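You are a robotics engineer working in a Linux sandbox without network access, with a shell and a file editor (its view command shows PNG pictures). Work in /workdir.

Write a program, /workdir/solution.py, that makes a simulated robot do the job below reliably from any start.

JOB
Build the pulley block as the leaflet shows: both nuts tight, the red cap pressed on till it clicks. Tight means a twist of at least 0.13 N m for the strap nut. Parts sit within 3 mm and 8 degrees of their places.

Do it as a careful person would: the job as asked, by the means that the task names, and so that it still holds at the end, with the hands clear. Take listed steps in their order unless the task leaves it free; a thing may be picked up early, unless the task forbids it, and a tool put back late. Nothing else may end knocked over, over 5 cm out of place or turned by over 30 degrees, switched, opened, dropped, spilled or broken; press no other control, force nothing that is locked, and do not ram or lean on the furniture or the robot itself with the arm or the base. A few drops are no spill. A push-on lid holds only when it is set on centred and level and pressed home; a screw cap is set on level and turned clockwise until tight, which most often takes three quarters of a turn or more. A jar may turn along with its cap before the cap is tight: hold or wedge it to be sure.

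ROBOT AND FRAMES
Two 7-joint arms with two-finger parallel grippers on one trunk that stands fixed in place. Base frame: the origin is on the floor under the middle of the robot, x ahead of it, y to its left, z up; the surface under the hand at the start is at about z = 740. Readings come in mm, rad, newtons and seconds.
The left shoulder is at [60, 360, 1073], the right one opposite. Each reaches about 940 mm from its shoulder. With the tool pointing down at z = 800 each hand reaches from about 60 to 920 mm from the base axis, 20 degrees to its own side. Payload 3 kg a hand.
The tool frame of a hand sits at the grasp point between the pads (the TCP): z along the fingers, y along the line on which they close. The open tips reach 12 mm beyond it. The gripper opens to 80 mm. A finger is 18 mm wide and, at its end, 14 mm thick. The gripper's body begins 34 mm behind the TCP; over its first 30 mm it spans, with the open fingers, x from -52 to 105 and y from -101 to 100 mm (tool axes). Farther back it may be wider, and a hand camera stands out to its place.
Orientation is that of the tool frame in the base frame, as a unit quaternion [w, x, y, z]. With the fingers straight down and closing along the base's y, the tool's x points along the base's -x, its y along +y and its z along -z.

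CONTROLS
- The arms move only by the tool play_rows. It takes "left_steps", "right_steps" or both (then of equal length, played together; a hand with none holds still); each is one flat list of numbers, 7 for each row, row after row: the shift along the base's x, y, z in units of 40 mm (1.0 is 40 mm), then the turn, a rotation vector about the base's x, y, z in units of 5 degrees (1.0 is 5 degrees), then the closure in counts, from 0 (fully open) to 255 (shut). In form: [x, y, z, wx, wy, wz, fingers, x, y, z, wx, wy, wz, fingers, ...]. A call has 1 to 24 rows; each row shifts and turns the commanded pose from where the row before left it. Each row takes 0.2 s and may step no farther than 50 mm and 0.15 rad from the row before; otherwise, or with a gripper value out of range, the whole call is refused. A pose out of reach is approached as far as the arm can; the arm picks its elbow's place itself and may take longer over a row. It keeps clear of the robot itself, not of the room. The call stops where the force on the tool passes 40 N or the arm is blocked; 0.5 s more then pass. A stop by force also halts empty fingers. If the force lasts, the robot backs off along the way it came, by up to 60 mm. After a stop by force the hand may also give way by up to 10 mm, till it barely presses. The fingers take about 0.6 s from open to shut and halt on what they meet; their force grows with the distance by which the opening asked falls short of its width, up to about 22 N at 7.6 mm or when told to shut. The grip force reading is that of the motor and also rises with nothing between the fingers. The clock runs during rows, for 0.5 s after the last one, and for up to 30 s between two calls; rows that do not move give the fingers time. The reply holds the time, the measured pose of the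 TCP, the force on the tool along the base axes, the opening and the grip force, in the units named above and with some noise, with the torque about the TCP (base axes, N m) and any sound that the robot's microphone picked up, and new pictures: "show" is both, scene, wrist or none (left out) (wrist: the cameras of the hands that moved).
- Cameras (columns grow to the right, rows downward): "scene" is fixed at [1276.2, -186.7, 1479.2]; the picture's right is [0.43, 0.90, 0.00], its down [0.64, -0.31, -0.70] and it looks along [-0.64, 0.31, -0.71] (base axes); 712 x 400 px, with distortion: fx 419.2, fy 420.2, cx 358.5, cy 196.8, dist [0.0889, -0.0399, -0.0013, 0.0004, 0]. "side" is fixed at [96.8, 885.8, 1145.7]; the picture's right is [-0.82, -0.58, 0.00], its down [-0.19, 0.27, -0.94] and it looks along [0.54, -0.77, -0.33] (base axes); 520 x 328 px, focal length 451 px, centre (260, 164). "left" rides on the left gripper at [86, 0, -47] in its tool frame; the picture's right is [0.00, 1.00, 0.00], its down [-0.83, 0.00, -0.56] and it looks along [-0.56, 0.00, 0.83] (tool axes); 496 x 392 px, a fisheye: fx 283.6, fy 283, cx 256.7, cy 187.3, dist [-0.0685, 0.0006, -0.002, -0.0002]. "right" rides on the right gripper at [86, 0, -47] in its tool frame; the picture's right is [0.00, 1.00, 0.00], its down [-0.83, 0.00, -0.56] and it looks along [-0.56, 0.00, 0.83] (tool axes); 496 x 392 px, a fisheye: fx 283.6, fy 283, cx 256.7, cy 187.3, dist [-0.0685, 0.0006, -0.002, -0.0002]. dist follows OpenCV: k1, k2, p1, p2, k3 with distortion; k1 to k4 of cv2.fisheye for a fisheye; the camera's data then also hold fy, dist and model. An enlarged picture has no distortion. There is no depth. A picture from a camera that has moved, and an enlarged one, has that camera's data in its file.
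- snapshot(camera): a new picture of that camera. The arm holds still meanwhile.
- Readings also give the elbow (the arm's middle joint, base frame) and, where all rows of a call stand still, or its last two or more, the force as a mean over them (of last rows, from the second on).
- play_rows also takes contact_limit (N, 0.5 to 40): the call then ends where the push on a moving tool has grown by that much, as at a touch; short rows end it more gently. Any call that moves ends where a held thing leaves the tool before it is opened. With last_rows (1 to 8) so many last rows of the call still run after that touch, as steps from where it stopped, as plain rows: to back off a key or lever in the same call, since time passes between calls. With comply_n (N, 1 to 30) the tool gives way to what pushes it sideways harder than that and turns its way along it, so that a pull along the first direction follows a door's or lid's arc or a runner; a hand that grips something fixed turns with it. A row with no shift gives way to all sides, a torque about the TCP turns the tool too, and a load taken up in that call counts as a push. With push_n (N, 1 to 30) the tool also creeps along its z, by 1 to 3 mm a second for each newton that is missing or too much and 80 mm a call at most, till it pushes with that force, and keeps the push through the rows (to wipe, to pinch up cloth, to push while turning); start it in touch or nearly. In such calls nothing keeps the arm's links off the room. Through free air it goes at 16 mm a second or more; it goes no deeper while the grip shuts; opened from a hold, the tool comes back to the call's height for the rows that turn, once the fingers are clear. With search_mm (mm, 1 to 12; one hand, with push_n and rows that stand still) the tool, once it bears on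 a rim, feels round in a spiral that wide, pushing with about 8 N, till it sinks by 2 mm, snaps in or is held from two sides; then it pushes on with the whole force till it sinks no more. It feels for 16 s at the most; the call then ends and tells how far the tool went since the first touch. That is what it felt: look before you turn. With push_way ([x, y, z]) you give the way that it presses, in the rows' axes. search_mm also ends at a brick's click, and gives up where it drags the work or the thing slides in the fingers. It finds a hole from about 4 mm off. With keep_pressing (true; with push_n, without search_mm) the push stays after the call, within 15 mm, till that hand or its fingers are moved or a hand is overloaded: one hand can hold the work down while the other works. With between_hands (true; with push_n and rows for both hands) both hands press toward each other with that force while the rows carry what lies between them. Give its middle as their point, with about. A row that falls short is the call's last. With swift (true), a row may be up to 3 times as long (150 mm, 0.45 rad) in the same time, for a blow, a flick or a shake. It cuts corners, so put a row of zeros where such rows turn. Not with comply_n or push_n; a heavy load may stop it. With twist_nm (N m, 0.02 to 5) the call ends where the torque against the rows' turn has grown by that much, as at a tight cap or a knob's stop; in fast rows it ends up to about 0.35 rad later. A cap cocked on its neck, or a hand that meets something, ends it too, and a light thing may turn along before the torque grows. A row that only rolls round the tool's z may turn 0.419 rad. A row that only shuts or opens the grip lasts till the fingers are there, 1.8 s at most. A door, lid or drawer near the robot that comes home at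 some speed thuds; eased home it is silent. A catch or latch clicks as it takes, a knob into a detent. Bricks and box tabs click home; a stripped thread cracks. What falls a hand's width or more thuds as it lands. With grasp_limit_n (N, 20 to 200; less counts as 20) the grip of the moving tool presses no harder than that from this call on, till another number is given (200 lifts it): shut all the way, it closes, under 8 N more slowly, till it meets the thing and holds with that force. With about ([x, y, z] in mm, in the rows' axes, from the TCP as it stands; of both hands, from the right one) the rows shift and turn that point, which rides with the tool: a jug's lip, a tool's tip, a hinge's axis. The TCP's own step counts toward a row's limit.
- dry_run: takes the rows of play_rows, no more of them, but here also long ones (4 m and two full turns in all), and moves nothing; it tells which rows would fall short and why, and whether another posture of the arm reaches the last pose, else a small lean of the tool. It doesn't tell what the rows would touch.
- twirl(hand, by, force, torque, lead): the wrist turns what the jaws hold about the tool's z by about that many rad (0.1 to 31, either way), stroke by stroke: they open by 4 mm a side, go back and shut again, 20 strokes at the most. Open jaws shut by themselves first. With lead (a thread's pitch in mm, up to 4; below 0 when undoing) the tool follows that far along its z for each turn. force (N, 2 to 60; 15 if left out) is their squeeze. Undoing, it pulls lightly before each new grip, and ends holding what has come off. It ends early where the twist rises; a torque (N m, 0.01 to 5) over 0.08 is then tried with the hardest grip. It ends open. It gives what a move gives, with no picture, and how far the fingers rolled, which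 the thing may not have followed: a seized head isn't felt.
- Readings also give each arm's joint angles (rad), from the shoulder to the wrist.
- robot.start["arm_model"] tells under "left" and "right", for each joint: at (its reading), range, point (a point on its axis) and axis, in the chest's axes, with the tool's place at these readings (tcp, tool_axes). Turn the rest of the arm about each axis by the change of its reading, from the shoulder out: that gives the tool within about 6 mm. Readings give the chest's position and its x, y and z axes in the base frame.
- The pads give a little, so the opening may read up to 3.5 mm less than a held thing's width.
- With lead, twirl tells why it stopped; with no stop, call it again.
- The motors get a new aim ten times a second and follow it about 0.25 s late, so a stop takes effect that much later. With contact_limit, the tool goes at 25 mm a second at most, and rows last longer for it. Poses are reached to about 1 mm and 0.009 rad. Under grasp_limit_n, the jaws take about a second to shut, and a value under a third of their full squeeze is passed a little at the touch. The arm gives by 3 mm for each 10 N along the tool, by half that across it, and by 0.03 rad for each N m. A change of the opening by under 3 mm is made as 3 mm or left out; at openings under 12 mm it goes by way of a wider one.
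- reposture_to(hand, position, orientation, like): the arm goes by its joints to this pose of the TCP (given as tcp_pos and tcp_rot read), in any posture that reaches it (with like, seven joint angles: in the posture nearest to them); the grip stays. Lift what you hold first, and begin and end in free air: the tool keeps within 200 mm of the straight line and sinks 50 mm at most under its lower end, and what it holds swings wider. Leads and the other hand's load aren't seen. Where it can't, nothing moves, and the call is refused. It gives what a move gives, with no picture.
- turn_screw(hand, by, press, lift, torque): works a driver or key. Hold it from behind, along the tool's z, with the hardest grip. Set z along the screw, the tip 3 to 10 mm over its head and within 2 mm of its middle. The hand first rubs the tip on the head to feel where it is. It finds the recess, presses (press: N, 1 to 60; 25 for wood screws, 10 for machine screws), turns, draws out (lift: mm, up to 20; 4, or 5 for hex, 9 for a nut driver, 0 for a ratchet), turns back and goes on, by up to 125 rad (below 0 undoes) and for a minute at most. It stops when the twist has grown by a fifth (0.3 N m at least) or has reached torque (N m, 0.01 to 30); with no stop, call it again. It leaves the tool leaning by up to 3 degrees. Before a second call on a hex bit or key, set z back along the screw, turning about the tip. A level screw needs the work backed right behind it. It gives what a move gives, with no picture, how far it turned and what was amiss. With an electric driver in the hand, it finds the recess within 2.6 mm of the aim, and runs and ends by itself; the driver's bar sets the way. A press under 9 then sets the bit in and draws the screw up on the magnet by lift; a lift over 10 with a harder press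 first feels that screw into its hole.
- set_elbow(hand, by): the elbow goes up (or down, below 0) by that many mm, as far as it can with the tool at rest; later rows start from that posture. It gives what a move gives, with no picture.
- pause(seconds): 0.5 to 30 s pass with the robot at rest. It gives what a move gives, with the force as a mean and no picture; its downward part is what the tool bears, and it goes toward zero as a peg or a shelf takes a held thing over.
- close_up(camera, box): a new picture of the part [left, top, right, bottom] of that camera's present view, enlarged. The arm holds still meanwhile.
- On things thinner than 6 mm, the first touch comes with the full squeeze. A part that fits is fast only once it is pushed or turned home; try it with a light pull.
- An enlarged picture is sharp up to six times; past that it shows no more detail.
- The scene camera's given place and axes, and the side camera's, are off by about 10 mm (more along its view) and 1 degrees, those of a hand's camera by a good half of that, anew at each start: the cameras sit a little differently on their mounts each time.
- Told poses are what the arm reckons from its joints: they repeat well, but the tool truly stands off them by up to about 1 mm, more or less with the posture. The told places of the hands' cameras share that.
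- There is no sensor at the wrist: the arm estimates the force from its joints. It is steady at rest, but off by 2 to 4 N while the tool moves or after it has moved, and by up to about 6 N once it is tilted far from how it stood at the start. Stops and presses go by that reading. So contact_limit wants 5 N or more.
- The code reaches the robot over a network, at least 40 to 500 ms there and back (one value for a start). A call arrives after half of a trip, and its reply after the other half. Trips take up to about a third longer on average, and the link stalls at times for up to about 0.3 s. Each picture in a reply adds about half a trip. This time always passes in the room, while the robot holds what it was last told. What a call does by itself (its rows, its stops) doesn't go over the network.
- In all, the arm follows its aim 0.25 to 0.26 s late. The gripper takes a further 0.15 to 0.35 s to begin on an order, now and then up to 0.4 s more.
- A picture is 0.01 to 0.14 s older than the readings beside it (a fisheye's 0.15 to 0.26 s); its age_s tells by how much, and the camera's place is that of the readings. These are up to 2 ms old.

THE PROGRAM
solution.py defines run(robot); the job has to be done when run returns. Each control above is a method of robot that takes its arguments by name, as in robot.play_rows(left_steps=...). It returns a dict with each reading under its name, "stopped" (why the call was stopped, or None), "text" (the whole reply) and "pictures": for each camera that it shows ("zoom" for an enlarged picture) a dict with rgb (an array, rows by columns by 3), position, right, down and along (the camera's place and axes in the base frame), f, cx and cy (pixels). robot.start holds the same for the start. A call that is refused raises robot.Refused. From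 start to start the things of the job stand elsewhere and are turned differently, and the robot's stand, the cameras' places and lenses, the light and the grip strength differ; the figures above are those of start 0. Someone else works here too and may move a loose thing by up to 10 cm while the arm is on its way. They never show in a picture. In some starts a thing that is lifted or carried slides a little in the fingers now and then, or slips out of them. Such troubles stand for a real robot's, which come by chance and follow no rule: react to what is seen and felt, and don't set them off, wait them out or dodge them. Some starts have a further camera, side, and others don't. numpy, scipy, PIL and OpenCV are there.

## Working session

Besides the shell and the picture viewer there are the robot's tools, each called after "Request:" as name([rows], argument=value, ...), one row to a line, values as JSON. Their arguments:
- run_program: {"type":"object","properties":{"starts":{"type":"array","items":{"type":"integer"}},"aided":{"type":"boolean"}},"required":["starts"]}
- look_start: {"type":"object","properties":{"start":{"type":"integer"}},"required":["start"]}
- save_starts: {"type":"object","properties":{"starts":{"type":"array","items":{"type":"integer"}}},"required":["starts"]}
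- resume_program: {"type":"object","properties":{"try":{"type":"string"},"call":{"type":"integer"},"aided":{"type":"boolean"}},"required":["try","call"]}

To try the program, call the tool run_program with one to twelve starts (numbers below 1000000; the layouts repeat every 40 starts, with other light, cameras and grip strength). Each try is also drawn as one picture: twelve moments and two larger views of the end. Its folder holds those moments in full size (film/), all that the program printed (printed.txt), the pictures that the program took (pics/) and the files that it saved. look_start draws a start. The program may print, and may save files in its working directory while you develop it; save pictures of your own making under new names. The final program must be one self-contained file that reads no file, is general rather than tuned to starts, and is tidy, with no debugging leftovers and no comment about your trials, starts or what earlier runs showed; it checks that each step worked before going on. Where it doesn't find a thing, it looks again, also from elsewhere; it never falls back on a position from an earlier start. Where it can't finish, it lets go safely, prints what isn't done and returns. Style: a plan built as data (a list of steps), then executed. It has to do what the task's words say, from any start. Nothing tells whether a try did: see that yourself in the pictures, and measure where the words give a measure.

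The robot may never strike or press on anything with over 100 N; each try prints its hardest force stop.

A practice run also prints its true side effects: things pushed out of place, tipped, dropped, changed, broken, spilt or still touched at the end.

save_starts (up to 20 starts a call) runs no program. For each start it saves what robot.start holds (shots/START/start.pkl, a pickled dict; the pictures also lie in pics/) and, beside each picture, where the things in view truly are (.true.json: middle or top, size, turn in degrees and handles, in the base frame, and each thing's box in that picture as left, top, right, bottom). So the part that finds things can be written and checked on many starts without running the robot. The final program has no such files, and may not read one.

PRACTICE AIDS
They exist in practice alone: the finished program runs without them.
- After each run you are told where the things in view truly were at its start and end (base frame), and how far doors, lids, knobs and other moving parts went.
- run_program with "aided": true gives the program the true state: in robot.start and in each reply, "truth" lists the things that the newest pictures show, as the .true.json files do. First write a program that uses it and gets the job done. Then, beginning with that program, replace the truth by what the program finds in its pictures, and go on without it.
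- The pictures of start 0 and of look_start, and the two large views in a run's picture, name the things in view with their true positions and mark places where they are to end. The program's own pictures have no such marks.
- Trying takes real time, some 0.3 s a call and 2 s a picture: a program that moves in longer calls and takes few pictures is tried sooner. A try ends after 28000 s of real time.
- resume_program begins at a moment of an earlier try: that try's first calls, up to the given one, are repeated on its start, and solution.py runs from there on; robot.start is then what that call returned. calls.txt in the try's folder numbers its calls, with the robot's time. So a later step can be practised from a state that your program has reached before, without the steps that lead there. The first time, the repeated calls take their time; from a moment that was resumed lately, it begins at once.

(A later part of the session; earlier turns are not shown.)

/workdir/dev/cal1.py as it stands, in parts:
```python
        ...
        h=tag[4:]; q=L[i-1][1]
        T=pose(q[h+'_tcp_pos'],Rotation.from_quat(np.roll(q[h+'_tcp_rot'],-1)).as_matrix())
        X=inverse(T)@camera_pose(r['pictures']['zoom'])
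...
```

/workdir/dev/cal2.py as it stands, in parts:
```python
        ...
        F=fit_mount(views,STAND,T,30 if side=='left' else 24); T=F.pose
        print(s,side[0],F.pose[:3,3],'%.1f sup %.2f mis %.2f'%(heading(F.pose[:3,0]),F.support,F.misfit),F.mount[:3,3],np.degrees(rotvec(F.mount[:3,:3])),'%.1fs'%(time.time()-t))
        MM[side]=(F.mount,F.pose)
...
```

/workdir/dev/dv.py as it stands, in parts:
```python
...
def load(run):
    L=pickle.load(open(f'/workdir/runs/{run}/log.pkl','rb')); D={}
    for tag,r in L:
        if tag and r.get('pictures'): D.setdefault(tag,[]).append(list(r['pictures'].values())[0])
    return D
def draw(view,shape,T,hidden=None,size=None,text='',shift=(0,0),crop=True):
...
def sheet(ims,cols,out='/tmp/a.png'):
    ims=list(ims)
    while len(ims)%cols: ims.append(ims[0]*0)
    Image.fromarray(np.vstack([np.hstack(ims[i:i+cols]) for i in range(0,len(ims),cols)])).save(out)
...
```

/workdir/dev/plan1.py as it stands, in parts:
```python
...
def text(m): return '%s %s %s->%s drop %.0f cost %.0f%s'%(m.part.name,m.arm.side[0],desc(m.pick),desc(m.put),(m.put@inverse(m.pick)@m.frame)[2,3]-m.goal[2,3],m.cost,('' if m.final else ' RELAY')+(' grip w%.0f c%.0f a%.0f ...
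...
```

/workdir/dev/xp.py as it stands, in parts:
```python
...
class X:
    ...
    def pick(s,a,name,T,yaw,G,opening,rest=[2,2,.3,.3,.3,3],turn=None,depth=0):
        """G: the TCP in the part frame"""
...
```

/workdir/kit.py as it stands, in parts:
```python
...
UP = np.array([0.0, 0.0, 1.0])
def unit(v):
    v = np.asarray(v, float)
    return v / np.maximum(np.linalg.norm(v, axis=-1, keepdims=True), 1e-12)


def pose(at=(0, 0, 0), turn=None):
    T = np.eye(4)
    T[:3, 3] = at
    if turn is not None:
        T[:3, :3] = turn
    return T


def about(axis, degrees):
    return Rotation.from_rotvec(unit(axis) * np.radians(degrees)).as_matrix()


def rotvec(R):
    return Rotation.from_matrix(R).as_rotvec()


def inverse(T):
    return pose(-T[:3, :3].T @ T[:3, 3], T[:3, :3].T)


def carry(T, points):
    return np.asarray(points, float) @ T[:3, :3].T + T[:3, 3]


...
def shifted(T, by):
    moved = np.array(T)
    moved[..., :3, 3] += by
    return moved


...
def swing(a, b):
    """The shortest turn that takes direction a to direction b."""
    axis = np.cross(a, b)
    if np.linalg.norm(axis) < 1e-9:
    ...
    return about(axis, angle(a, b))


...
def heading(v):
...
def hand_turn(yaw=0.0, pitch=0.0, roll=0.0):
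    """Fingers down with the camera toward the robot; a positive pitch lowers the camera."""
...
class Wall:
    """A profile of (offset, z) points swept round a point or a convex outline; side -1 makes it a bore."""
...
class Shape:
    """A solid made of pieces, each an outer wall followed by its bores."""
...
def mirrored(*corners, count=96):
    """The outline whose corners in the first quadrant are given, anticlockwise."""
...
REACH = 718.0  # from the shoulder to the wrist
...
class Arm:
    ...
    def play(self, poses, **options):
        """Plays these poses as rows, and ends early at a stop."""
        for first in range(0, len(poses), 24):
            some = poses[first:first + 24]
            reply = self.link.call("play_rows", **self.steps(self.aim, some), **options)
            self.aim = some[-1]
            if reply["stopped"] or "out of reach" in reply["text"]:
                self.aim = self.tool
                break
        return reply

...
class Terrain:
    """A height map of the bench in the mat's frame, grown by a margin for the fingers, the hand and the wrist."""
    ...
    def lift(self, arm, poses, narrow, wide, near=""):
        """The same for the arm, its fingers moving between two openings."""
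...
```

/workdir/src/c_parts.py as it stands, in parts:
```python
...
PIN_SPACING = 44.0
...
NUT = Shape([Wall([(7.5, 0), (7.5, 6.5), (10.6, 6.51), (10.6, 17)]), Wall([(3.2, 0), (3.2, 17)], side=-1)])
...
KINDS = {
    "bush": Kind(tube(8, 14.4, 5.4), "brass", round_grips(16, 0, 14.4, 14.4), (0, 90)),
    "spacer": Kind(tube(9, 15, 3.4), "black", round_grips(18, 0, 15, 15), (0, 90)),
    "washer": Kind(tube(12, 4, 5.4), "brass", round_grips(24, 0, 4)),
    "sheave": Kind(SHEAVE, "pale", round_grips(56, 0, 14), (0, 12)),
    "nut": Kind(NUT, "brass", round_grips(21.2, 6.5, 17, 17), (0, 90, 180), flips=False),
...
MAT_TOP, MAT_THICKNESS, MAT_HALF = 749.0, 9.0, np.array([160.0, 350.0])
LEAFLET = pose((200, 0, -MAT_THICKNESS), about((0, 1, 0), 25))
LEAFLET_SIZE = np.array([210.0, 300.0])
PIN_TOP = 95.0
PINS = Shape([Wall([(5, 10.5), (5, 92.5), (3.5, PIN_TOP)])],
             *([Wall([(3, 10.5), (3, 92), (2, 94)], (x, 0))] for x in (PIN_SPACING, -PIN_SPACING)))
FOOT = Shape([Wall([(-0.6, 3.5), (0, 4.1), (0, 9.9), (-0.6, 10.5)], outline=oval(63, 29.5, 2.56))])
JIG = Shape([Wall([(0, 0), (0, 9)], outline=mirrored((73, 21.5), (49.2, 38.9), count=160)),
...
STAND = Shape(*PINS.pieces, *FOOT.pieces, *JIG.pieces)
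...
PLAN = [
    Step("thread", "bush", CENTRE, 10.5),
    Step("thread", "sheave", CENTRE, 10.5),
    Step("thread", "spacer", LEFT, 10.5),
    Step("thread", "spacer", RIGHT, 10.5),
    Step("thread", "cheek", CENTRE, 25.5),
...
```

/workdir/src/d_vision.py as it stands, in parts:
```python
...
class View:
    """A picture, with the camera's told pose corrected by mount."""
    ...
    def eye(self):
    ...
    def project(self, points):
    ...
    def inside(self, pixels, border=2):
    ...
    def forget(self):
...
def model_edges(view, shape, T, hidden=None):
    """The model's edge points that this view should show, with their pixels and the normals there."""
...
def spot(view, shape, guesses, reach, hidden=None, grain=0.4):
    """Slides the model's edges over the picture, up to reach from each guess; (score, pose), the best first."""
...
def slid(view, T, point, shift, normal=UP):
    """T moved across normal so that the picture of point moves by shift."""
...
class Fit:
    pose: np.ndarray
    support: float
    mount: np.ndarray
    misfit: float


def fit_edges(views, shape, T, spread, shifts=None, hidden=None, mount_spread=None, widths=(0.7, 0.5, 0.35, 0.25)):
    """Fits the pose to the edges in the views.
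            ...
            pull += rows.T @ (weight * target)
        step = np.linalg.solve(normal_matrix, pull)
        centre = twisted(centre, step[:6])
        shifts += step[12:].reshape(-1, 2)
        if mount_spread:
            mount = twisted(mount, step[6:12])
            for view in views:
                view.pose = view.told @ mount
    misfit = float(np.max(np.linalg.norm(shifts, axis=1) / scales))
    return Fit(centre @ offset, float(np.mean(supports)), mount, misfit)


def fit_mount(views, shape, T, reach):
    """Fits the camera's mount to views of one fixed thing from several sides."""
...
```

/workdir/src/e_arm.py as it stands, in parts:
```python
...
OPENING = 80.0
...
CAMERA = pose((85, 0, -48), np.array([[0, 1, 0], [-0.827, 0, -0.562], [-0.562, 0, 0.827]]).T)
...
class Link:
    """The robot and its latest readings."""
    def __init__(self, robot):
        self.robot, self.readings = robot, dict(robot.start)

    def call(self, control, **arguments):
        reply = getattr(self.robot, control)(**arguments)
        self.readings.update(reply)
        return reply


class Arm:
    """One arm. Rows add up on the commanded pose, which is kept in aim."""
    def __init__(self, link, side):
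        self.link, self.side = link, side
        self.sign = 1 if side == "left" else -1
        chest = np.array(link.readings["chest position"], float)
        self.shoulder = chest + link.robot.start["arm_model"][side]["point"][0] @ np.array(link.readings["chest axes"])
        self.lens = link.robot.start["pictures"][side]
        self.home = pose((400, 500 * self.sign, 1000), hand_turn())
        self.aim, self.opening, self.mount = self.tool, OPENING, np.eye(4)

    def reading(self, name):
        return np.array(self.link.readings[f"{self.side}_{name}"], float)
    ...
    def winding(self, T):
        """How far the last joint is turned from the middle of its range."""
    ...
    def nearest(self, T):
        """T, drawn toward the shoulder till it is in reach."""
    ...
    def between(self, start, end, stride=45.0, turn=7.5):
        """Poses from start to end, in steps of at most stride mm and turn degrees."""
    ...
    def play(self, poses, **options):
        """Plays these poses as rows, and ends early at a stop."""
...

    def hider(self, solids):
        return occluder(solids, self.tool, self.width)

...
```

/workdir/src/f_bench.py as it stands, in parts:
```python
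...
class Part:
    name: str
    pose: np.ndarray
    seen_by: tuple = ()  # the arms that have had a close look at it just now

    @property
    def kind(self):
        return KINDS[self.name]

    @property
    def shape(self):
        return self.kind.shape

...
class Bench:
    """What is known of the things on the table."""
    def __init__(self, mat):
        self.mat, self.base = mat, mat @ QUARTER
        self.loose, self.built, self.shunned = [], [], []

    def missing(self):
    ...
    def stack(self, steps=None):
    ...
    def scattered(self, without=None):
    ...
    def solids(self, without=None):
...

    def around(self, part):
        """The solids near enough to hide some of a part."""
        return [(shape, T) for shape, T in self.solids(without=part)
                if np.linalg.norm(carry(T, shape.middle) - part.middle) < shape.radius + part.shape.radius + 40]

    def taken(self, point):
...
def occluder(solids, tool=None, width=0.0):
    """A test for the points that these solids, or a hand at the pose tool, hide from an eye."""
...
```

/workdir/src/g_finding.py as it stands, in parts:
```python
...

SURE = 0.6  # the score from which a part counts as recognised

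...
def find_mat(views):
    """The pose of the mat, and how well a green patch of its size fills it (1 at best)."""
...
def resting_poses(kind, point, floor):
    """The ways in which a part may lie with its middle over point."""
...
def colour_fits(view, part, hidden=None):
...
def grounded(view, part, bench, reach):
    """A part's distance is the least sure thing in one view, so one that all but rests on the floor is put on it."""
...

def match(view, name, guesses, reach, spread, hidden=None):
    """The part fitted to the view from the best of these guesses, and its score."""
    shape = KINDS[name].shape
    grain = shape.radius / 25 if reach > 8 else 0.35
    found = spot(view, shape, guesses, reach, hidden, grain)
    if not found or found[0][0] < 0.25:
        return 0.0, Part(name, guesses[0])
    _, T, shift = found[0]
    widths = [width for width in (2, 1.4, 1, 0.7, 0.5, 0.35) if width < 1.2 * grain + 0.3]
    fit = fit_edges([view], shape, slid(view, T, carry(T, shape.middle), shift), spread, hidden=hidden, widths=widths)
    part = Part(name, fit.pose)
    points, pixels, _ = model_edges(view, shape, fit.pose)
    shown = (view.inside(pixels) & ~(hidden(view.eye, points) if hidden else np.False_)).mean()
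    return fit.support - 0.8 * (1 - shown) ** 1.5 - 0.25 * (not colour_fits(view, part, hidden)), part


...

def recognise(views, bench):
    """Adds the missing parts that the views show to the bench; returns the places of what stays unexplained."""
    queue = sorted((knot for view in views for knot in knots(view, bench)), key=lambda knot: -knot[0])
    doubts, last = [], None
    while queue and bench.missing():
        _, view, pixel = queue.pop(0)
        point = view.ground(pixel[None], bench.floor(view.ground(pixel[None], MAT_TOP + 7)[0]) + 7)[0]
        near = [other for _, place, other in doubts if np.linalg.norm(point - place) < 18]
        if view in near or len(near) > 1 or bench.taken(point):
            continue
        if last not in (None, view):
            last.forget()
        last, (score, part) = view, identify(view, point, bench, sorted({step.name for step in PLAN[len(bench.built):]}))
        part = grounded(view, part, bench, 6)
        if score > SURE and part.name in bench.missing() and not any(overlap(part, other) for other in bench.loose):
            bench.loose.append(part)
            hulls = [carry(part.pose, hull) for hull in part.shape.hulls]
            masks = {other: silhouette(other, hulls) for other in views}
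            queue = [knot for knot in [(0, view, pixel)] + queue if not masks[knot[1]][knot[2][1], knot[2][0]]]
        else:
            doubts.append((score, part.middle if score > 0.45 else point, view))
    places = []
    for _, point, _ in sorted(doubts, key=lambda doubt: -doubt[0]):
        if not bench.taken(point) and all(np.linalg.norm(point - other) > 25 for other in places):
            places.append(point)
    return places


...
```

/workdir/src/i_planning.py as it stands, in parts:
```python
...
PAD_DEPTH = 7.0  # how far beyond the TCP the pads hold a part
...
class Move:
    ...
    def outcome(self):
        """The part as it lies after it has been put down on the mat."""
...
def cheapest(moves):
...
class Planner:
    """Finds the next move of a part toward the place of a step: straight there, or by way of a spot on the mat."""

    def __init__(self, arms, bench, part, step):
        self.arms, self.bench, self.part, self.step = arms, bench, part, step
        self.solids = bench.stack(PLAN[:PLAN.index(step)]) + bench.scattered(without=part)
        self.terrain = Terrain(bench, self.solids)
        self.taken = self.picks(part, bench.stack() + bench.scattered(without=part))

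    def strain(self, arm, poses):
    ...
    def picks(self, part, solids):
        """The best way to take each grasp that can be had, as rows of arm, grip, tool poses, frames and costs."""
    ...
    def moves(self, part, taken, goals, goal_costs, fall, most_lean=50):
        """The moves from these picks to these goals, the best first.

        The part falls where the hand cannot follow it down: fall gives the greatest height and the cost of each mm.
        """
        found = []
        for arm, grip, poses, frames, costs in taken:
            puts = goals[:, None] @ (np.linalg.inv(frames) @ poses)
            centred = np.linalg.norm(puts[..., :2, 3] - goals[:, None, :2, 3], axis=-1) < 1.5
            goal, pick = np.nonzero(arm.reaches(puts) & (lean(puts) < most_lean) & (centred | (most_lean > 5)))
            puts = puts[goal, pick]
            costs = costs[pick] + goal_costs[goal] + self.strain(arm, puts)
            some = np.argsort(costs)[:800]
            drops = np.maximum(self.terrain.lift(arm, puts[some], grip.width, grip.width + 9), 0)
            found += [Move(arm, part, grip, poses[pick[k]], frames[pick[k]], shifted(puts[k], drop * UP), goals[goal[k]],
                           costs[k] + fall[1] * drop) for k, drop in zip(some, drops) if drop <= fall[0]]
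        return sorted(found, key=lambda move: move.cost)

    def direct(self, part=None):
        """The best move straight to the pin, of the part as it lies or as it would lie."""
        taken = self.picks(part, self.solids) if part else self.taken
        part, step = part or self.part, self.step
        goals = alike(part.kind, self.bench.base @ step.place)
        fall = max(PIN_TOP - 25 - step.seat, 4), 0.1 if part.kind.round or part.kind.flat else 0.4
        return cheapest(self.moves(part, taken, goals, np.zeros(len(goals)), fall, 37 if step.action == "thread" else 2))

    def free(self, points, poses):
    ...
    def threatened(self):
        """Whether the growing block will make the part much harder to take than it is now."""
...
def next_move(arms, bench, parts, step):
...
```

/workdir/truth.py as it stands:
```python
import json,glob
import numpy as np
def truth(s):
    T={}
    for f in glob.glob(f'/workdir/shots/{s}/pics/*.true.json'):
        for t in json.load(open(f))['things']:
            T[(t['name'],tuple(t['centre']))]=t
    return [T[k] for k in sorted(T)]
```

```bash
cd /workdir && ./py - <<'E'
def sub(p,old,new,count=1):
    s=open(p).read(); assert s.count(old)>=1,(p,old); open(p,'w').write(s.replace(old,new,count))
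# parts: the mat as a solid
sub('src/c_parts.py','LEAFLET = pose(','MAT = Shape([Wall([(0, -MAT_THICKNESS), (0, 0)], outline=mirrored(MAT_HALF, count=204))])\nLEAFLET = pose(')
# arm
sub('src/e_arm.py','''        self.robot, self.readings = robot, dict(robot.start)
''','''        self.robot, self.readings, self.sounds = robot, dict(robot.start), []
''')
sub('src/e_arm.py','''        self.readings.update(reply)
''','''        self.readings.update(reply)
        self.sounds += [reply["heard"]] if reply.get("heard") else []
''')
sub('src/e_arm.py','''        self.aim, self.opening, self.mount = self.tool, OPENING, np.eye(4)
''','''        self.aim, self.opening, self.mount = self.tool, OPENING, np.eye(4)
        self.load = None  # the part that it holds, posed in the tool frame
''')
s=open('src/e_arm.py').read()
s=s[:s.index('    def hider(')]+'''    def trim(self, target):
        """Corrects what the tool stands off a pose."""
        for _ in range(3):
            if np.linalg.norm((self.tool - target)[:2, 3]) > 0.35:
                self.move(target)

    def held(self, tool=None):
        return Part(self.load.name, (self.tool if tool is None else tool) @ self.load.pose)

    def hider(self, solids):
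        return occluder(solids, self.tool, self.width)

    def camera(self, tool):
        wide = View(self.lens)
        wide.pose = tool @ CAMERA @ self.mount
        return wide

    def sees(self, tool, shape, T, screens):
        """The share of a shape's edges that the camera would see, with the tool at this pose."""
        wide = self.camera(tool)
        points, pixels, _ = model_edges(wide, shape, T)
        screens = screens + ([(self.load.shape, tool @ self.load.pose)] if self.load else [])
        return (wide.inside(pixels[::3], 25) & ~occluder(screens, tool, self.width)(wide.eye, points[::3])).mean()

    def look(self, point, radius):
        """An enlarged view of the ball with this radius round point."""
        wide = self.camera(self.tool)
        across = swing(UP, point - wide.eye)[:, :2].T
        turns = np.linspace(0, 2 * np.pi, 12)
        pixels = wide.project(point + radius * np.c_[np.cos(turns), np.sin(turns)] @ across)
        low = np.clip(pixels.min(0), 0, wide.size - 30)
        box = [*low, *np.clip(pixels.max(0), low + 25, wide.size - 1)]
        reply = self.link.call("close_up", camera=self.side, box=[int(round(edge)) for edge in box])
        return View(reply["pictures"]["zoom"], self.mount)

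'''
open('src/e_arm.py','w').write(s)
# bench
sub('src/f_bench.py','''    seen_by: tuple = ()  # the arms that have had a close look at it just now
''','')
sub('src/f_bench.py','''    def around(self, part):
        """The solids near enough to hide some of a part."""
        return [(shape, T) for shape, T in self.solids(without=part)
                if np.linalg.norm(carry(T, shape.middle) - part.middle) < shape.radius + part.shape.radius + 40]
''','''    def around(self, point, radius, without=None):
        """The solids near enough to hide some of the ball with this radius round point."""
        near = [(shape, T) for shape, T in self.solids(without)
                if np.linalg.norm((carry(T, shape.middle) - point)[:2]) < shape.radius + radius + 1.2 * shape.high[2]]
        return near + [(MAT, self.mat)] * int(self.floor(point) < MAT_TOP)
''')
sub('src/f_bench.py','''        self.loose, self.built, self.shunned = [], [], []
''','''        self.loose, self.built = [], []
        self.shunned = []  # poses of the tool at which something went wrong
''')
# finding
s=open('src/g_finding.py').read()
old=s[s.index('def match('):s.index('def recognise(')]
new='''def align(view, shape, guesses, reach, spread, hidden=None):
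    """The shape fitted to the view from the best of these guesses, which may be off by reach."""
    grain = shape.radius / 25 if reach > 8 else 0.35
    found = spot(view, shape, guesses, reach, hidden, grain)
    if not found or found[0][0] < 0.12:
        return Fit(guesses[0], 0.0)
    _, T, shift = found[0]
    if reach > 3 * spread[0] + 4:
        T, shift = slid(view, T, carry(T, shape.middle), shift), (0, 0)
    widths = [width for width in (2, 1.4, 1, 0.7, 0.5, 0.35) if width < 1.2 * grain + 0.3]
    return fit_edges([view], shape, T, spread, [shift], hidden, widths=widths)


def match(view, name, guesses, reach, spread, hidden=None):
    """A part fitted to the view, after its score."""
    fit = align(view, KINDS[name].shape, guesses, reach, spread, hidden)
    part = Part(name, fit.pose)
    if fit.support < 0.25:
        return 0.0, part
    points, pixels, _ = model_edges(view, part.shape, part.pose)
    shown = (view.inside(pixels) & ~(hidden(view.eye, points) if hidden else np.False_)).mean()
    return fit.support - 0.8 * (1 - shown) ** 1.5 - 0.25 * (not colour_fits(view, part, hidden)), part


def identify(view, point, bench, names):
    """The part that best explains the edges round this point, after its score."""
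    floor, found = float(bench.floor(point)), []
    behind = np.linalg.norm(point - bench.base[:3, 3]) < 130
    hidden = occluder(bench.stack()) if behind else occluder([(MAT, bench.mat)]) if floor < MAT_TOP else None
    for name in names:
        kind = KINDS[name]
        found.append(match(view, name, resting_poses(kind, point, floor), kind.shape.radius + 2, [3, 3, 4, 4, 4, 8], hidden))
    # A piece of a larger thing may look like a small one, so among the sure ones the larger wins.
    return max(found, key=lambda item: item[0] + (item[0] > SURE) * item[1].shape.radius / 100)


'''
open('src/g_finding.py','w').write(s.replace(old,new).replace('SURE = 0.6 ','SURE = 0.55 '))
sub('src/g_finding.py','''    if reach > 3 * spread[0] + 4:
''','''    if reach > 8:
''')
sub('src/d_vision.py','''    mount: np.ndarray
    misfit: float
''','''    mount: np.ndarray = None
''')
sub('src/d_vision.py','''    misfit = float(np.max(np.linalg.norm(shifts, axis=1) / scales))
    return Fit(centre @ offset, float(np.mean(supports)), mount, misfit)
''','''    return Fit(centre @ offset, float(np.mean(supports)), mount)
''')
# planner with a part in the hand
sub('src/i_planning.py','''    def __init__(self, arms, bench, part, step):
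        self.arms, self.bench, self.part, self.step = arms, bench, part, step
''','''    def __init__(self, arms, bench, part, step, taken=None):
        """With taken, the part is in a hand already."""
        self.arms, self.bench, self.part, self.step = arms, bench, part, step
''')
sub('src/i_planning.py','''        self.taken = self.picks(part, bench.stack() + bench.scattered(without=part))
''','''        self.taken = taken or self.picks(part, bench.solids(without=part))
''')
sub('src/i_planning.py','''        return cheapest(self.moves(part, taken, goals, np.zeros(len(goals)), fall, 37 if step.action == "thread" else 2))
''','''        if part in self.bench.loose or taken is not self.taken:
            return cheapest(self.moves(part, taken, goals, np.zeros(len(goals)), fall, 37 if step.action == "thread" else 2))
        turning = np.linalg.norm(rotvec(goals[:, :3, :3] @ part.pose[:3, :3].T), axis=1)
        return cheapest(self.moves(part, taken, goals, 10 * turning, (fall[0] + 4, fall[1]), 45 if step.action == "thread" else 4.5))
''')
sub('src/i_planning.py','''axis=-1) < 1.5
''','''axis=-1) < 2
''')
E
cat > src/j_scout.py <<'E'


# ---------------------------------------------------------------- getting about and looking

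SIGHT = about((0, -1, 0), 24) @ UP  # the way, in the tool frame, in which a hand camera sees clear of its fingers
ROUND_THE_BASE = [(0, 0), (-50, 0), (-70, 30), (0, 30), (70, 30), (50, 0)]
TILES = [(x, y, 0) for k, y in enumerate(range(-420, 451, 145)) for x in (-130, 15, 160)[::(-1) ** k]]
WIDE, CLOSE = (18, 28), (3, 4)  # margins aside and above


class Trouble(Exception):
    """The job cannot go on."""


class Lost(Exception):
    """A part is not where it should be; it was last at place."""

    def __init__(self, place):
        self.place = place


def stance(point, yaw, pitch, distance):
    R = hand_turn(yaw, pitch)
    return pose(point - R @ (CAMERA[:3, 3] + distance * SIGHT), R)


class Scout:
    """Moves the hands over the bench and finds things with their cameras."""

    def __init__(self, robot):
        self.link = Link(robot)
        self.arms = [Arm(self.link, side) for side in ("left", "right")]
        self.bench, self.busy = None, list(self.arms)

    def clearance(self, arm, poses, margin):
        """How far each pose has to rise for the arm, and what it holds, to be clear."""
        terrain = Terrain(self.bench, self.bench.solids(), margin=margin)
        rise = terrain.lift(arm, poses, round(arm.width), round(arm.width))
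        if arm.load:
            rise = np.maximum(rise, terrain.rise("fingers", carry(arm.load.pose, arm.load.shape.skin), poses))
        return rise

    def cleared(self, arm, poses):
        poses = np.array([arm.nearest(T) for T in poses])
        return shifted(poses, np.maximum(self.clearance(arm, poses, (10, 14)), 0)[:, None] * UP)

    def check_hold(self, arm):
        if arm.load and arm.width < 8:
            place, arm.load = arm.held().middle, None
            raise Lost(place)

    def route(self, arm, target, margin=WIDE):
        """Up, across and down."""
        for _ in range(3):
            path = np.array([arm.aim, *arm.between(arm.aim, target, 12, 5)])
            level = (path[:, 2, 3] + self.clearance(arm, path, margin)).max()
            corners = [shifted(T, (level - T[2, 3]) * UP) for T in (arm.aim, target) if T[2, 3] < level - 1]
            stopped = arm.move(*corners, target)["stopped"]
            self.check_hold(arm)
            if not stopped:
                return
            arm.move(shifted(arm.aim, 40 * UP))
        raise Trouble(f"the way of the {arm.side} hand is blocked")

    def park(self, but=None):
        for arm in self.busy:
            if arm is not but:
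                self.route(arm, arm.home)
        self.busy = [but] if but else []

    def travel(self, arm, target):
        self.park(but=arm)
        self.route(arm, target)

    def nearer(self, point):
        return min(self.arms, key=lambda arm: np.linalg.norm(point - arm.shoulder))

    def view(self, arm, tool, point, radius):
        self.travel(arm, self.cleared(arm, [tool])[0])
        return arm.look(point, radius)

    def vantage(self, arm, tools, shape, T, screens, enough):
        """Goes to the first of these poses from which enough of a shape is seen, or else to the best."""
        shares = []
        for tool in (tools := self.cleared(arm, tools)):
            shares.append(arm.sees(tool, shape, T, screens) - (abs(arm.winding(tool)) > 165))
            if shares[-1] > enough:
                break
        self.travel(arm, tools[np.argmax(shares)])

    def watch(self, arm, part, screens, first=(), turn=0, radius=None):
        """A close view of a part, if possible from the poses first; turn asks for one from another side."""
        facing = heading(part.middle - arm.shoulder) + turn
        others = [stance(part.middle, facing + yaw, pitch, 150) for pitch in (0, -24) for yaw in (0, -45, 45, -90, 90)]
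        self.vantage(arm, [*first, *others], part.shape, part.pose, screens, 0.78)
        return arm.look(part.middle, radius or part.shape.radius + 14)

    def locate_mat(self):
        views = [View(self.link.robot.start["pictures"][arm.side]) for arm in self.arms]
        for pitch in (15, 30, None):
            mat, fill = find_mat(views)
            if fill > 0.35:
                self.bench = Bench(mat)
                return
            for arm in self.arms if pitch else ():
                arm.move(pose((420, 220 * arm.sign, 1060), hand_turn(0, pitch)))
                views.append(View(self.link.call("snapshot", camera=arm.side)["pictures"][arm.side]))
        raise Trouble("the mat is not to be seen")

    def calibrate(self, arm):
        """Finds the base, and how the arm's camera sits on its mount; returns the views that it took."""
        for distance, radius, reach in ((170, 92, 26), (220, 125, 50)):
            point = carry(self.bench.base, 45 * UP)
            facing = heading(point - arm.shoulder)
            views = [self.view(arm, stance(point, facing + yaw, pitch, distance), point, radius)
                     for yaw, pitch in ROUND_THE_BASE]
            fit = fit_mount(views, STAND, self.bench.base, reach)
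            for view in views:
                view.forget()
            if fit.support > 0.42:
                arm.mount = fit.mount
                self.bench = Bench(pose([*fit.pose[:2, 3], MAT_TOP], about(UP, heading(fit.pose[:3, 0]) - 90)))
                return views
        raise Trouble("the base is not to be seen in its jig")

    def survey(self, points, yaw, views=()):
        """Looks at the table round these points, then more closely at what it cannot make out."""
        bench, views = self.bench, list(views)
        for arm in sorted(self.arms, key=lambda arm: arm not in self.busy):
            views += [self.view(arm, stance(point, yaw, 10, 230), point, 98) for point in points if self.nearer(point) is arm]
        for place in recognise(views, bench)[:8]:
            if bench.missing() and not bench.taken(place):
                blob = Part("nut", pose(place - NUT.middle))
                recognise([self.watch(self.nearer(place), blob, bench.around(place, 15), turn=yaw, radius=55)], bench)

    def take_bearings(self):
        self.locate_mat()
        views = [view for arm in self.arms for view in self.calibrate(arm)[::3]]
        self.survey(carry(self.bench.mat, TILES), 0, views)

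    def search_near(self, place):
        place = np.array([*place[:2], MAT_TOP])
        for offsets, yaw in (([(0, 0, 0)], 0), (list(itertools.product((-70, 70), (-70, 70), (0,))), 0), ([(0, 0, 0)], 70)):
            if self.bench.missing():
                self.survey(place + offsets, yaw)

    def search_for(self, name):
        for yaw in (65, -65, 0):
            if not any(part.name == name for part in self.bench.loose):
                self.survey(carry(self.bench.mat, TILES), yaw)

    def examine(self, arm, part, first):
        """Corrects the pose of a loose part by a close look."""
        bench, spread = self.bench, [2, 2, 2.5, 3, 3, 5]
        screens = bench.around(part.middle, part.shape.radius, without=part)
        for turn in (0, 70):
            view = self.watch(arm, part, screens, () if turn else [first], turn)
            hidden = arm.hider(screens)
            found = [match(view, part.name, [part.pose], 5, spread, hidden)]
            if found[0][0] < 0.68 or part.tilt > 45:
                resting = resting_poses(part.kind, part.middle, float(bench.floor(part.middle)))
                found.append(match(view, part.name, resting, 12, spread, hidden))
            score, seen = max(found, key=lambda item: item[0])
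            if score > 0.45:
                part.pose = grounded(view, seen, bench, 3).pose
                return
            if score < 0.25:
                break
        bench.loose.remove(part)
        raise Lost(part.middle)
E
cat > src/k_builder.py <<'E'


# ---------------------------------------------------------------- building

TOUCH = 7.0  # N
MOST_PRESS = 33.0  # N
TIGHT = 0.2  # N m
PITCH = 1.0


class Builder(Scout):
    """Takes the parts from the bench and fits them."""

    def fetch(self, plan, parts):
        """Takes up one of the parts for the move that plan chooses; None where the grasp fails."""
        move, looked = plan(parts), []
        while move and move.arm not in looked:
            looked.append(move.arm)
            self.examine(move.arm, move.part, shifted(move.pick, 85 * UP))
            move = plan([move.part])
        if not move:
            return None
        arm, grip, above = move.arm, move.grip, shifted(move.pick, 22 * UP)
        self.park(but=arm)
        arm.grip(grip.opening)
        self.route(arm, above, CLOSE)
        arm.trim(above)
        arm.move(move.pick, stride=4, contact_limit=TOUCH)
        if arm.tool[2, 3] < move.pick[2, 3] + 2.5:
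            arm.grip(0)
            if grip.width - 5 < arm.width < grip.width + 2:
                arm.load = Part(move.part.name, inverse(arm.tool) @ move.frame)
                self.bench.loose.remove(move.part)
                return move
            arm.grip(grip.opening)
        self.bench.shunned.append(move.pick)
        arm.move(above)
        return None

    def let_go(self, arm):
        arm.load = None
        arm.grip(arm.width + 10)

    def put_down(self, move):
        arm = move.arm
        put = move.put @ inverse(move.pick) @ move.frame @ inverse(arm.load.pose)
        self.travel(arm, shifted(put, 18 * UP))
        arm.move(put, stride=4, contact_limit=TOUCH)
        self.check_hold(arm)
        self.let_go(arm)
        self.bench.loose.append(move.outcome())

    def in_hand(self, move, step):
        """A planner for the part as the hand holds it now."""
        arm, part = move.arm, move.arm.held()
        return Planner(self.arms, self.bench, part, step, [(arm, move.grip, arm.tool[None], part.pose[None], np.zeros(1))])

    def measure_load(self, arm):
        """Finds the held part between the pads, where it may have slid or tipped."""
        part, pads = arm.held(), carry(arm.tool, PAD_DEPTH * UP)
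        view = arm.look(part.middle, part.shape.radius + 8)
        guesses = [pose(pads, about(arm.tool[:3, 1], tip)) @ shifted(part.pose, -pads) for tip in (0, -9, 9, -18, 18, -27, 27)]
        fit = align(view, part.shape, guesses, 6, [0.7, 0.7, 2, 3, 3, 2], arm.hider([]))
        if fit.support > 0.35:
            arm.load.pose = inverse(arm.tool) @ fit.pose
        return fit.support > 0.35

    def measure_pins(self, arm):
        """Finds the base by its pins: it has some play in the jig."""
        bench = self.bench
        view = arm.look(carry(bench.base, (PIN_TOP - 18) * UP), 58)
        screens = bench.stack()[3:] + ([(arm.load.shape, arm.held().pose)] if arm.load else [])
        guesses = [bench.base @ pose(turn=about(UP, yaw)) for yaw in (0, -2, 2, -4, 4, -6, 6)]
        fit = align(view, PINS, guesses, 5, [2, 2, 0.6, 0.1, 0.1, 2], arm.hider(screens))
        if fit.support > 0.15:
            bench.base = pose(fit.pose[:3, 3], about(UP, heading(fit.pose[:3, 0])))
        return fit.support > 0.15

    def bring(self, move, step):
        """Carries the held part over its pin and down it, as far as the hand can follow; False if it won't go on."""
        arm, bench = move.arm, self.bench
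        for attempt in range(3):
            put = move.goal @ inverse(arm.load.pose)
            across = unit(put[:3, 1] * [1, 1, 0])
            hovers = [shifted(put, (PIN_TOP + height - step.seat) * UP + aside * across)
                      for aside in np.roll((0, 60, -60), attempt) for height in (40, 60)]
            self.vantage(arm, hovers, TIPS, bench.base, [], 0.8)
            if not self.measure_load(arm) or not self.measure_pins(arm):
                continue
            move = self.in_hand(move, step).direct()
            if not move:
                return False
            over = shifted(move.goal @ inverse(arm.load.pose), (PIN_TOP + 3 - step.seat) * UP)
            self.route(arm, shifted(over, 10 * UP), CLOSE)
            arm.move(over)
            arm.trim(over)
            stopped = arm.move(shifted(move.put, 0.4 * UP), stride=4, contact_limit=TOUCH)["stopped"]
            self.check_hold(arm)
            height = arm.held().pose[2, 3] - bench.base[2, 3]
            perched = stopped and step.name == "sheave" and height > step.seat + 4
            if height < PIN_TOP - 4.5 and not perched:
                return True
            arm.move(over)
        return False

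    def inspect(self, arm, step):
        """The step's part as it sits on its pin."""
        bench = self.bench
        place, screens = bench.base @ step.place, bench.stack()[1:]
        for turn in (0, 70):
            first = [] if turn else [shifted(arm.aim, max(place[2, 3] + 90 - arm.aim[2, 3], 0) * UP)]
            view = self.watch(arm, Part(step.name, place), screens, first, turn, KINDS[step.name].shape.radius + 22)
            guesses = [shifted(place, rise * UP) for rise in np.arange(0, PIN_TOP - step.seat - 2, 3)]
            guesses += [place @ pose(turn=about(UP, yaw)) for yaw in range(-36, 37, 6) if "eye" in step.name]
            score, part = match(view, step.name, guesses, 2, [0.7, 0.7, 2, 3, 3, 4], arm.hider(screens))
            if score > 0.3:
                return part
        raise Lost(place[:3, 3])

    def sits(self, part, step):
        off = inverse(self.bench.base @ step.place) @ part.pose
        return off[2, 3] < 3 and part.tilt < 5 and (part.kind.round or abs(heading(off[:3, 0])) < 4.5)

    def thread(self, arm, step):
        self.let_go(arm)
        return self.sits(self.inspect(arm, step), step)

    def tighten(self, arm):
        """Twirls the nut till the twist has risen in two calls running."""
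        arm.load, stops = None, 0
        for by in (6.3, 20, 20, 20, 20, 6.3, 6.3):
            reply = self.link.call("twirl", hand=arm.side, by=by, force=15, torque=TIGHT, lead=PITCH)
            arm.aim, arm.opening = arm.tool, arm.width
            risen = "twist" in (reply["stopped"] or "")
            if stops and risen and abs(reply["fingers rolled"]) < 1.5:
                return True
            stops = risen
        return False

    def screw(self, arm, step):
        arm.play([arm.aim] * 8, push_n=4)
        tight = self.tighten(arm)
        return self.sits(self.inspect(arm, step), step) and tight

    def press(self, arm, step):
        """Presses in small steps, giving way to the side, till the cap is heard to snap on."""
        rest = arm.reading("force") * [1, 1, 0]
        while not self.snapped() and (force := arm.reading("force") - rest)[2] < MOST_PRESS:
            if arm.play([shifted(arm.aim, [*0.1 * force[:2], -2])] * 2)["stopped"] or arm.tool[2, 3] - arm.aim[2, 3] > 20:
                break
        arm.move(arm.tool)
        self.let_go(arm)
        return self.sits(self.inspect(arm, step), step) and self.snapped()

    def snapped(self):
        return any("snap" in sound or "click" in sound for sound in self.link.sounds)

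    def make_room(self):
        """Moves those parts off that the growing block would shut in."""
        bench = self.bench
        for part in list(bench.loose):
            step = [step for step in PLAN if step.name == part.name][-1]
            for _ in range(3):
                if part not in bench.loose or np.linalg.norm(part.middle - bench.base[:3, 3]) > 170:
                    break
                if not Planner(self.arms, bench, part, step).threatened():
                    break
                try:
                    if move := self.fetch(lambda parts: Planner(self.arms, bench, parts[0], step).relay(), [part]):
                        self.put_down(move)
                except Lost as lost:
                    self.search_near(lost.place)

    def carry_out(self, step):
        bench = self.bench
        for _ in range(10):
            self.search_for(step.name)
            parts = [part for part in bench.loose if part.name == step.name]
            if not parts:
                raise Trouble(f"no {step.name} is to be found")
            try:
                move = self.fetch(lambda parts: next_move(self.arms, bench, parts, step), parts)
                if not move:
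                    continue
                self.link.sounds.clear()
                if not move.final:
                    self.put_down(move)
                elif not self.bring(move, step):
                    self.set_aside(move, step)
                elif getattr(self, step.action)(move.arm, step):
                    bench.built.append(step)
                    return
                else:
                    raise Trouble(f"the {step.name} does not sit right")
            except Lost as lost:
                self.search_near(lost.place)
        raise Trouble(f"the {step.name} could not be fitted")

    def set_aside(self, move, step):
        self.bench.shunned.append(move.pick)
        relay = self.in_hand(move, step).relay()
        if not relay:
            raise Trouble(f"there is no room to put the {step.name} down")
        self.put_down(relay)


def run(robot):
    builder = Builder(robot)
    try:
        builder.take_bearings()
        builder.make_room()
        for step in PLAN:
            builder.carry_out(step)
        print("The pulley block is built.")
    except Trouble as trouble:
        print(f"Stopped: {trouble}.")
    builder.park()
E
./py - <<'E'
def sub(p,old,new,count=1):
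    s=open(p).read(); assert s.count(old)>=1,(p,old); open(p,'w').write(s.replace(old,new,count))
sub('src/c_parts.py','''PINS = Shape([Wall([(5, 10.5), (5, 92.5), (3.5, PIN_TOP)])],
             *([Wall([(3, 10.5), (3, 92), (2, 94)], (x, 0))] for x in (PIN_SPACING, -PIN_SPACING)))
''','''PINS, TIPS = (Shape([Wall([(5, low), (5, 92.5), (3.5, PIN_TOP)])],
                    *([Wall([(3, low), (3, 92), (2, 94)], (x, 0))] for x in (PIN_SPACING, -PIN_SPACING)))
              for low in (10.5, 80.5))
''')
E
./build.sh; ./py -c "import kit"
```

```text
(no output)
```

```bash
cd /workdir && cat > dev/tracer.py <<'E'
"""Dev wrapper: logs what the kit does."""
import kit, pickle, sys, time, traceback, numpy as np, cv2, resource
from kit import *
from dv import draw, sheet
from plan1 import desc, text
NAMES={id(k.shape):n for n,k in KINDS.items()}|{id(getattr(kit,n)):n for n in('PINS','TIPS','FOOT','JIG','MAT','STAND')}
LOG=open('trace.txt','w'); REC=open('fits.pkl','wb'); S=dict(link=None,calls=0,pics=0,ims=[],ctx='',b=None,step='')
def log(*a):
    t=S['link'].readings.get('time_s',0) if S['link'] else 0
    print('%4d %6.1f'%(S['calls'],t),*a,file=LOG,flush=True)
def f(v,n=1): return '['+' '.join('%.*f'%(n,x) for x in np.ravel(v))+']'
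def wrap_(owner,name,after=None,before=None,ctx=None):
    real=getattr(owner,name)
    def w(*a,**k):
        old=S['ctx']
        if ctx: S['ctx']=ctx
        pre=before(*a,**k) if before else None
        try: r=real(*a,**k)
        except Lost as e:
            if ctx or name=='check_hold': log('LOST in',name,f(e.place,0))
            raise
        finally: S['ctx']=old
        if after: after(r,pre,*a,**k)
        return r
    setattr(owner,name,w)
real_call=Link.call
def call(self,control,**a):
    S['link']=self; r=real_call(self,control,**a); S['calls']+=1
    if control=='close_up': S['pics']+=1; r['pictures']['zoom']['n']=S['pics']
    side=a.get('hand') or ('left' if 'left_steps' in a else 'right' if 'right_steps' in a else None)
    opts={k:v for k,v in a.items() if not k.endswith('steps') and k!='hand'}
    if side and (opts or r.get('stopped') or r.get('heard') or 'out of reach' in r['text'] or S['ctx']=='press'):
        log('   ',control,side[0],opts,'tcp',f(r[side+'_tcp_pos']),'F',f(r[side+'_force']),'w',r[side+'_width'],'STOP:'+r['stopped'][:150] if r.get('stopped') else '','HEARD:%s'%r['heard'] if r.get('heard') else '','rolled %s'%r['fingers rolled'] if 'fingers rolled' in r else '','OUT OF REACH' if 'out of reach' in r['text'] else '')
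    return r
Link.call=call
real_view=View.__init__
def vinit(self,p,*a): real_view(self,p,*a); self.n=p.get('n')
View.__init__=vinit
real_occ=kit.occluder
def occ(solids,tool=None,width=0.0):
    h=real_occ(solids,tool,width); h.args=([(NAMES[id(s)],T) for s,T in solids],tool,width); return h
kit.occluder=occ
def vdict(v): return {k:x for k,x in v.__dict__.items() if k not in('rgb','slopes','layers')}
def a_align(r,_,view,shape,guesses,reach,spread,hidden=None):
    if S['ctx'] in('','survey'): return
    n=NAMES[id(shape)]; g=guesses[0]
    pickle.dump(dict(ctx=S['ctx'],step=S['step'],view=vdict(view),shape=n,guesses=guesses,reach=reach,spread=spread,hidden=hidden and hidden.args,pose=r.pose,support=r.support),REC); REC.flush()
    log('     fit',S['ctx'],n,'pic',view.n,'sup %.2f'%r.support,'d',f(carry(r.pose,shape.middle)-carry(g,shape.middle)),'rot',f(np.degrees(rotvec(r.pose[:3,:3]@g[:3,:3].T))))
    S['ims'].append(cv2.imencode('.jpg',draw(view,shape,r.pose,hidden,size=200,text='%s %s\n%d %.2f'%(S['ctx'],n,view.n,r.support),crop=n!='PINS'))[1])
wrap_(kit,'align',a_align)
def a_ident(r,_,view,point,bench,names): pickle.dump(dict(ctx='identify',view=vdict(view),point=point,score=r[0],shape=r[1].name,pose=r[1].pose,mat=bench.mat),REC); log('     seen',r[1].name,'%.2f'%r[0],f(r[1].middle,0),'tilt %.0f'%r[1].tilt,'pic',view.n)
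wrap_(kit,'identify',a_ident)
wrap_(kit,'fit_mount',lambda r,_,*a:log('mount sup %.2f'%r.support,f(r.pose[:3,3]),'%.1f'%heading(r.pose[:3,0]),f(r.mount[:3,3])))
B=Builder
wrap_(B,'survey',lambda r,_,s,*a,**k:log('survey done; missing',dict(s.bench.missing()),'cpu %.0f'%time.process_time()),ctx='survey')
wrap_(B,'take_bearings',lambda r,_,s:pickle.dump(dict(ctx='bench',mat=s.bench.mat,parts=[(p.name,p.pose) for p in s.bench.loose]),REC))
wrap_(B,'examine',ctx='examine'); wrap_(B,'measure_load',ctx='load'); wrap_(B,'measure_pins',lambda r,_,s,a:log('     base',f(s.bench.base[:3,3]),'%.1f'%heading(s.bench.base[:3,0])),ctx='pins'); wrap_(B,'check_hold'); wrap_(B,'press',ctx='press')
def a_insp(r,_,s,arm,step,*a,**k):
    off=inverse(s.bench.base@step.place)@r.pose; log('  SEAT',step.name,f(off[:3,3]),'tilt %.1f yaw %.1f'%(r.tilt,heading(off[:3,0])))
wrap_(B,'inspect',a_insp,ctx='inspect')
wrap_(B,'fetch',lambda r,_,s,*a,**k:log('  fetch',text(r)+' w %.1f'%r.arm.width if r else 'FAILED'))
wrap_(B,'bring',lambda r,_,s,m,step:log('  bring',r,'bottom %.1f'%(m.arm.held().pose[2,3]-s.bench.base[2,3]),'lat',f((m.arm.held().pose-s.bench.base@step.place)[:2,3])))
def b_step(s,step): S['step']='%d %s'%(PLAN.index(step),step.name); log('STEP',S['step'],'cpu %.0f'%time.process_time())
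wrap_(B,'carry_out',before=b_step)
def run(robot):
    t=time.time()
    try: kit.run(robot)
    except Exception: print(traceback.format_exc()[-1500:])
    finally:
        print('at',S['step'],'calls',S['calls'],'pics',S['pics'],'cpu %.0f real %.0f MB %d'%(time.process_time(),time.time()-t,resource.getrusage(0).ru_maxrss/1024))
        for k in range(0,len(S['ims']),48): sheet([cv2.imdecode(i,1) for i in S['ims'][k:k+48]],8,'fits%d.jpg'%(k//48))
E
cat > solution.py <<'E'
import sys; sys.path[:0]=['/workdir','/workdir/dev']
from tracer import run
E
cd /tmp && /workdir/py -c "import tracer"
```

```text
(no output)
```

Request:
run_program(starts=[0,3])

```text
start 0: the program ran to its end; ended at 571 s after 297 calls; force stops 0; side effects: none; picture: runs/020_start0/film.png
truly, at the start (base frame, mm): bronze bush middle [556.0, 257.0, 756.0], turned 112.0 degrees; white sheave middle [597.0, 464.0, 753.0], turned -74.0 degrees; black spacer middle [617.0, 342.0, 756.0], turned -172.0 degrees; black spacer middle [611.0, 391.0, 756.0], turned 176.0 degrees; teak cheek middle [610.0, -168.0, 760.0], turned -90.0 degrees; bronze bush middle [850.0, 266.0, 756.0], turned 56.0 degrees; white sheave middle [749.0, 485.0, 747.0], turned -83.0 degrees; small becket eye middle [622.0, 129.0, 755.0], turned -174.0 degrees; large head eye middle [602.0, 64.0, 755.0], turned -168.0 degrees; teak cheek middle [715.0, -168.0, 760.0], turned -90.0 degrees; bronze bush middle [626.0, 260.0, 756.0], turned -99.0 degrees; white sheave middle [735.0, 376.0, 756.0], turned -105.0 degrees; black spacer middle [698.0, 475.0, 748.0], turned -3.0 degrees; black spacer middle [775.0, 303.0, 756.0], turned 47.0 degrees; teak cheek middle [820.0, -168.0, 760.0],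 turned -90.0 degrees; steel strap middle [825.0, 100.0, 759.0], turned -90.0 degrees
truly, at the end (base frame, mm): bronze bush middle [528.0, 231.0, 747.0], turned -47.0 degrees; white sheave middle [598.0, 470.0, 752.0], turned -75.0 degrees; black spacer middle [716.0, 142.0, 767.0], turned 172.0 degrees; black spacer middle [715.0, 54.0, 767.0], turned 145.0 degrees; teak cheek middle [716.0, 98.0, 778.0], turned -90.0 degrees; bronze bush middle [716.0, 98.0, 789.0], turned 53.0 degrees; white sheave middle [716.0, 98.0, 789.0], turned -39.0 degrees; small becket eye middle [715.0, 158.0, 789.0], turned 92.0 degrees; large head eye middle [602.0, 64.0, 755.0], turned -168.0 degrees; teak cheek middle [715.0, -168.0, 760.0], turned -90.0 degrees; bronze bush middle [716.0, 99.0, 767.0], turned -108.0 degrees; white sheave middle [715.0, 98.0, 767.0], turned -120.0 degrees; black spacer middle [698.0, 475.0, 748.0], turned -3.0 degrees; black spacer middle [775.0, 303.0, 756.0], turned 47.0 degrees; teak cheek middle [820.0, -168.0, 760.0], turned -90.0 degrees; steel strap middle [827.0, 99.0, 759.0], turned -90.0 degrees
Stopped: the small eye does not sit right.
at 7 small eye calls 297 pics 84 cpu 118 real 791 MB 189

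start 3: the program ran to its end; ended at 455 s after 265 calls; force stops 0; side effects: none; picture: runs/020_start3/film.png
truly, at the start (base frame, mm): bronze bush middle [465.0, 67.0, 756.0], turned 30.0 degrees; white sheave middle [518.0, 416.0, 753.0], turned -49.0 degrees; black spacer middle [639.0, 428.0, 748.0], turned 3.0 degrees; black spacer middle [467.0, 263.0, 756.0], turned 0.0 degrees; teak cheek middle [510.0, -218.0, 760.0], turned -90.0 degrees; bronze bush middle [589.0, 174.0, 756.0], turned -117.0 degrees; white sheave middle [472.0, 328.0, 756.0], turned -104.0 degrees; small becket eye middle [514.0, 72.0, 755.0], turned 139.0 degrees; large head eye middle [554.0, -89.0, 756.0], turned -105.0 degrees; teak cheek middle [615.0, -218.0, 760.0], turned -90.0 degrees; bronze bush middle [644.0, 205.0, 756.0], turned -100.0 degrees; white sheave middle [615.0, 466.0, 747.0], turned -176.0 degrees; black spacer middle [568.0, 264.0, 756.0], turned 175.0 degrees; black spacer middle [753.0, 332.0, 756.0], turned 63.0 degrees; teak cheek middle [720.0, -218.0, 760.0], turned -90.0 degrees; steel strap middle [725.0, 50.0, 759.0], turned -90.0 degrees
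truly, at the end (base frame, mm): bronze bush middle [615.0, 50.0, 789.0], turned 47.0 degrees; white sheave middle [518.0, 416.0, 753.0], turned -49.0 degrees; black spacer middle [639.0, 428.0, 748.0], turned 3.0 degrees; black spacer middle [615.0, 94.0, 767.0], turned -14.0 degrees; teak cheek middle [510.0, -218.0, 760.0], turned -90.0 degrees; bronze bush middle [589.0, 174.0, 756.0], turned -117.0 degrees; white sheave middle [615.0, 50.0, 789.0], turned -134.0 degrees; small becket eye middle [614.0, 110.0, 789.0], turned 92.0 degrees; large head eye middle [616.0, -15.0, 788.0], turned -88.0 degrees; teak cheek middle [615.0, 50.0, 778.0], turned -90.0 degrees; bronze bush middle [615.0, 51.0, 767.0], turned -101.0 degrees; white sheave middle [615.0, 51.0, 767.0], turned 142.0 degrees; black spacer middle [568.0, 264.0, 756.0], turned 175.0 degrees; black spacer middle [615.0, 6.0, 767.0], turned 34.0 degrees; teak cheek middle [720.0, -218.0, 760.0], turned -90.0 degrees; steel strap middle [690.0, -25.0, 751.0], turned -75.0 degrees
Stopped: the large eye does not sit right.
at 8 large eye calls 265 pics 73 cpu 102 real 613 MB 194
```

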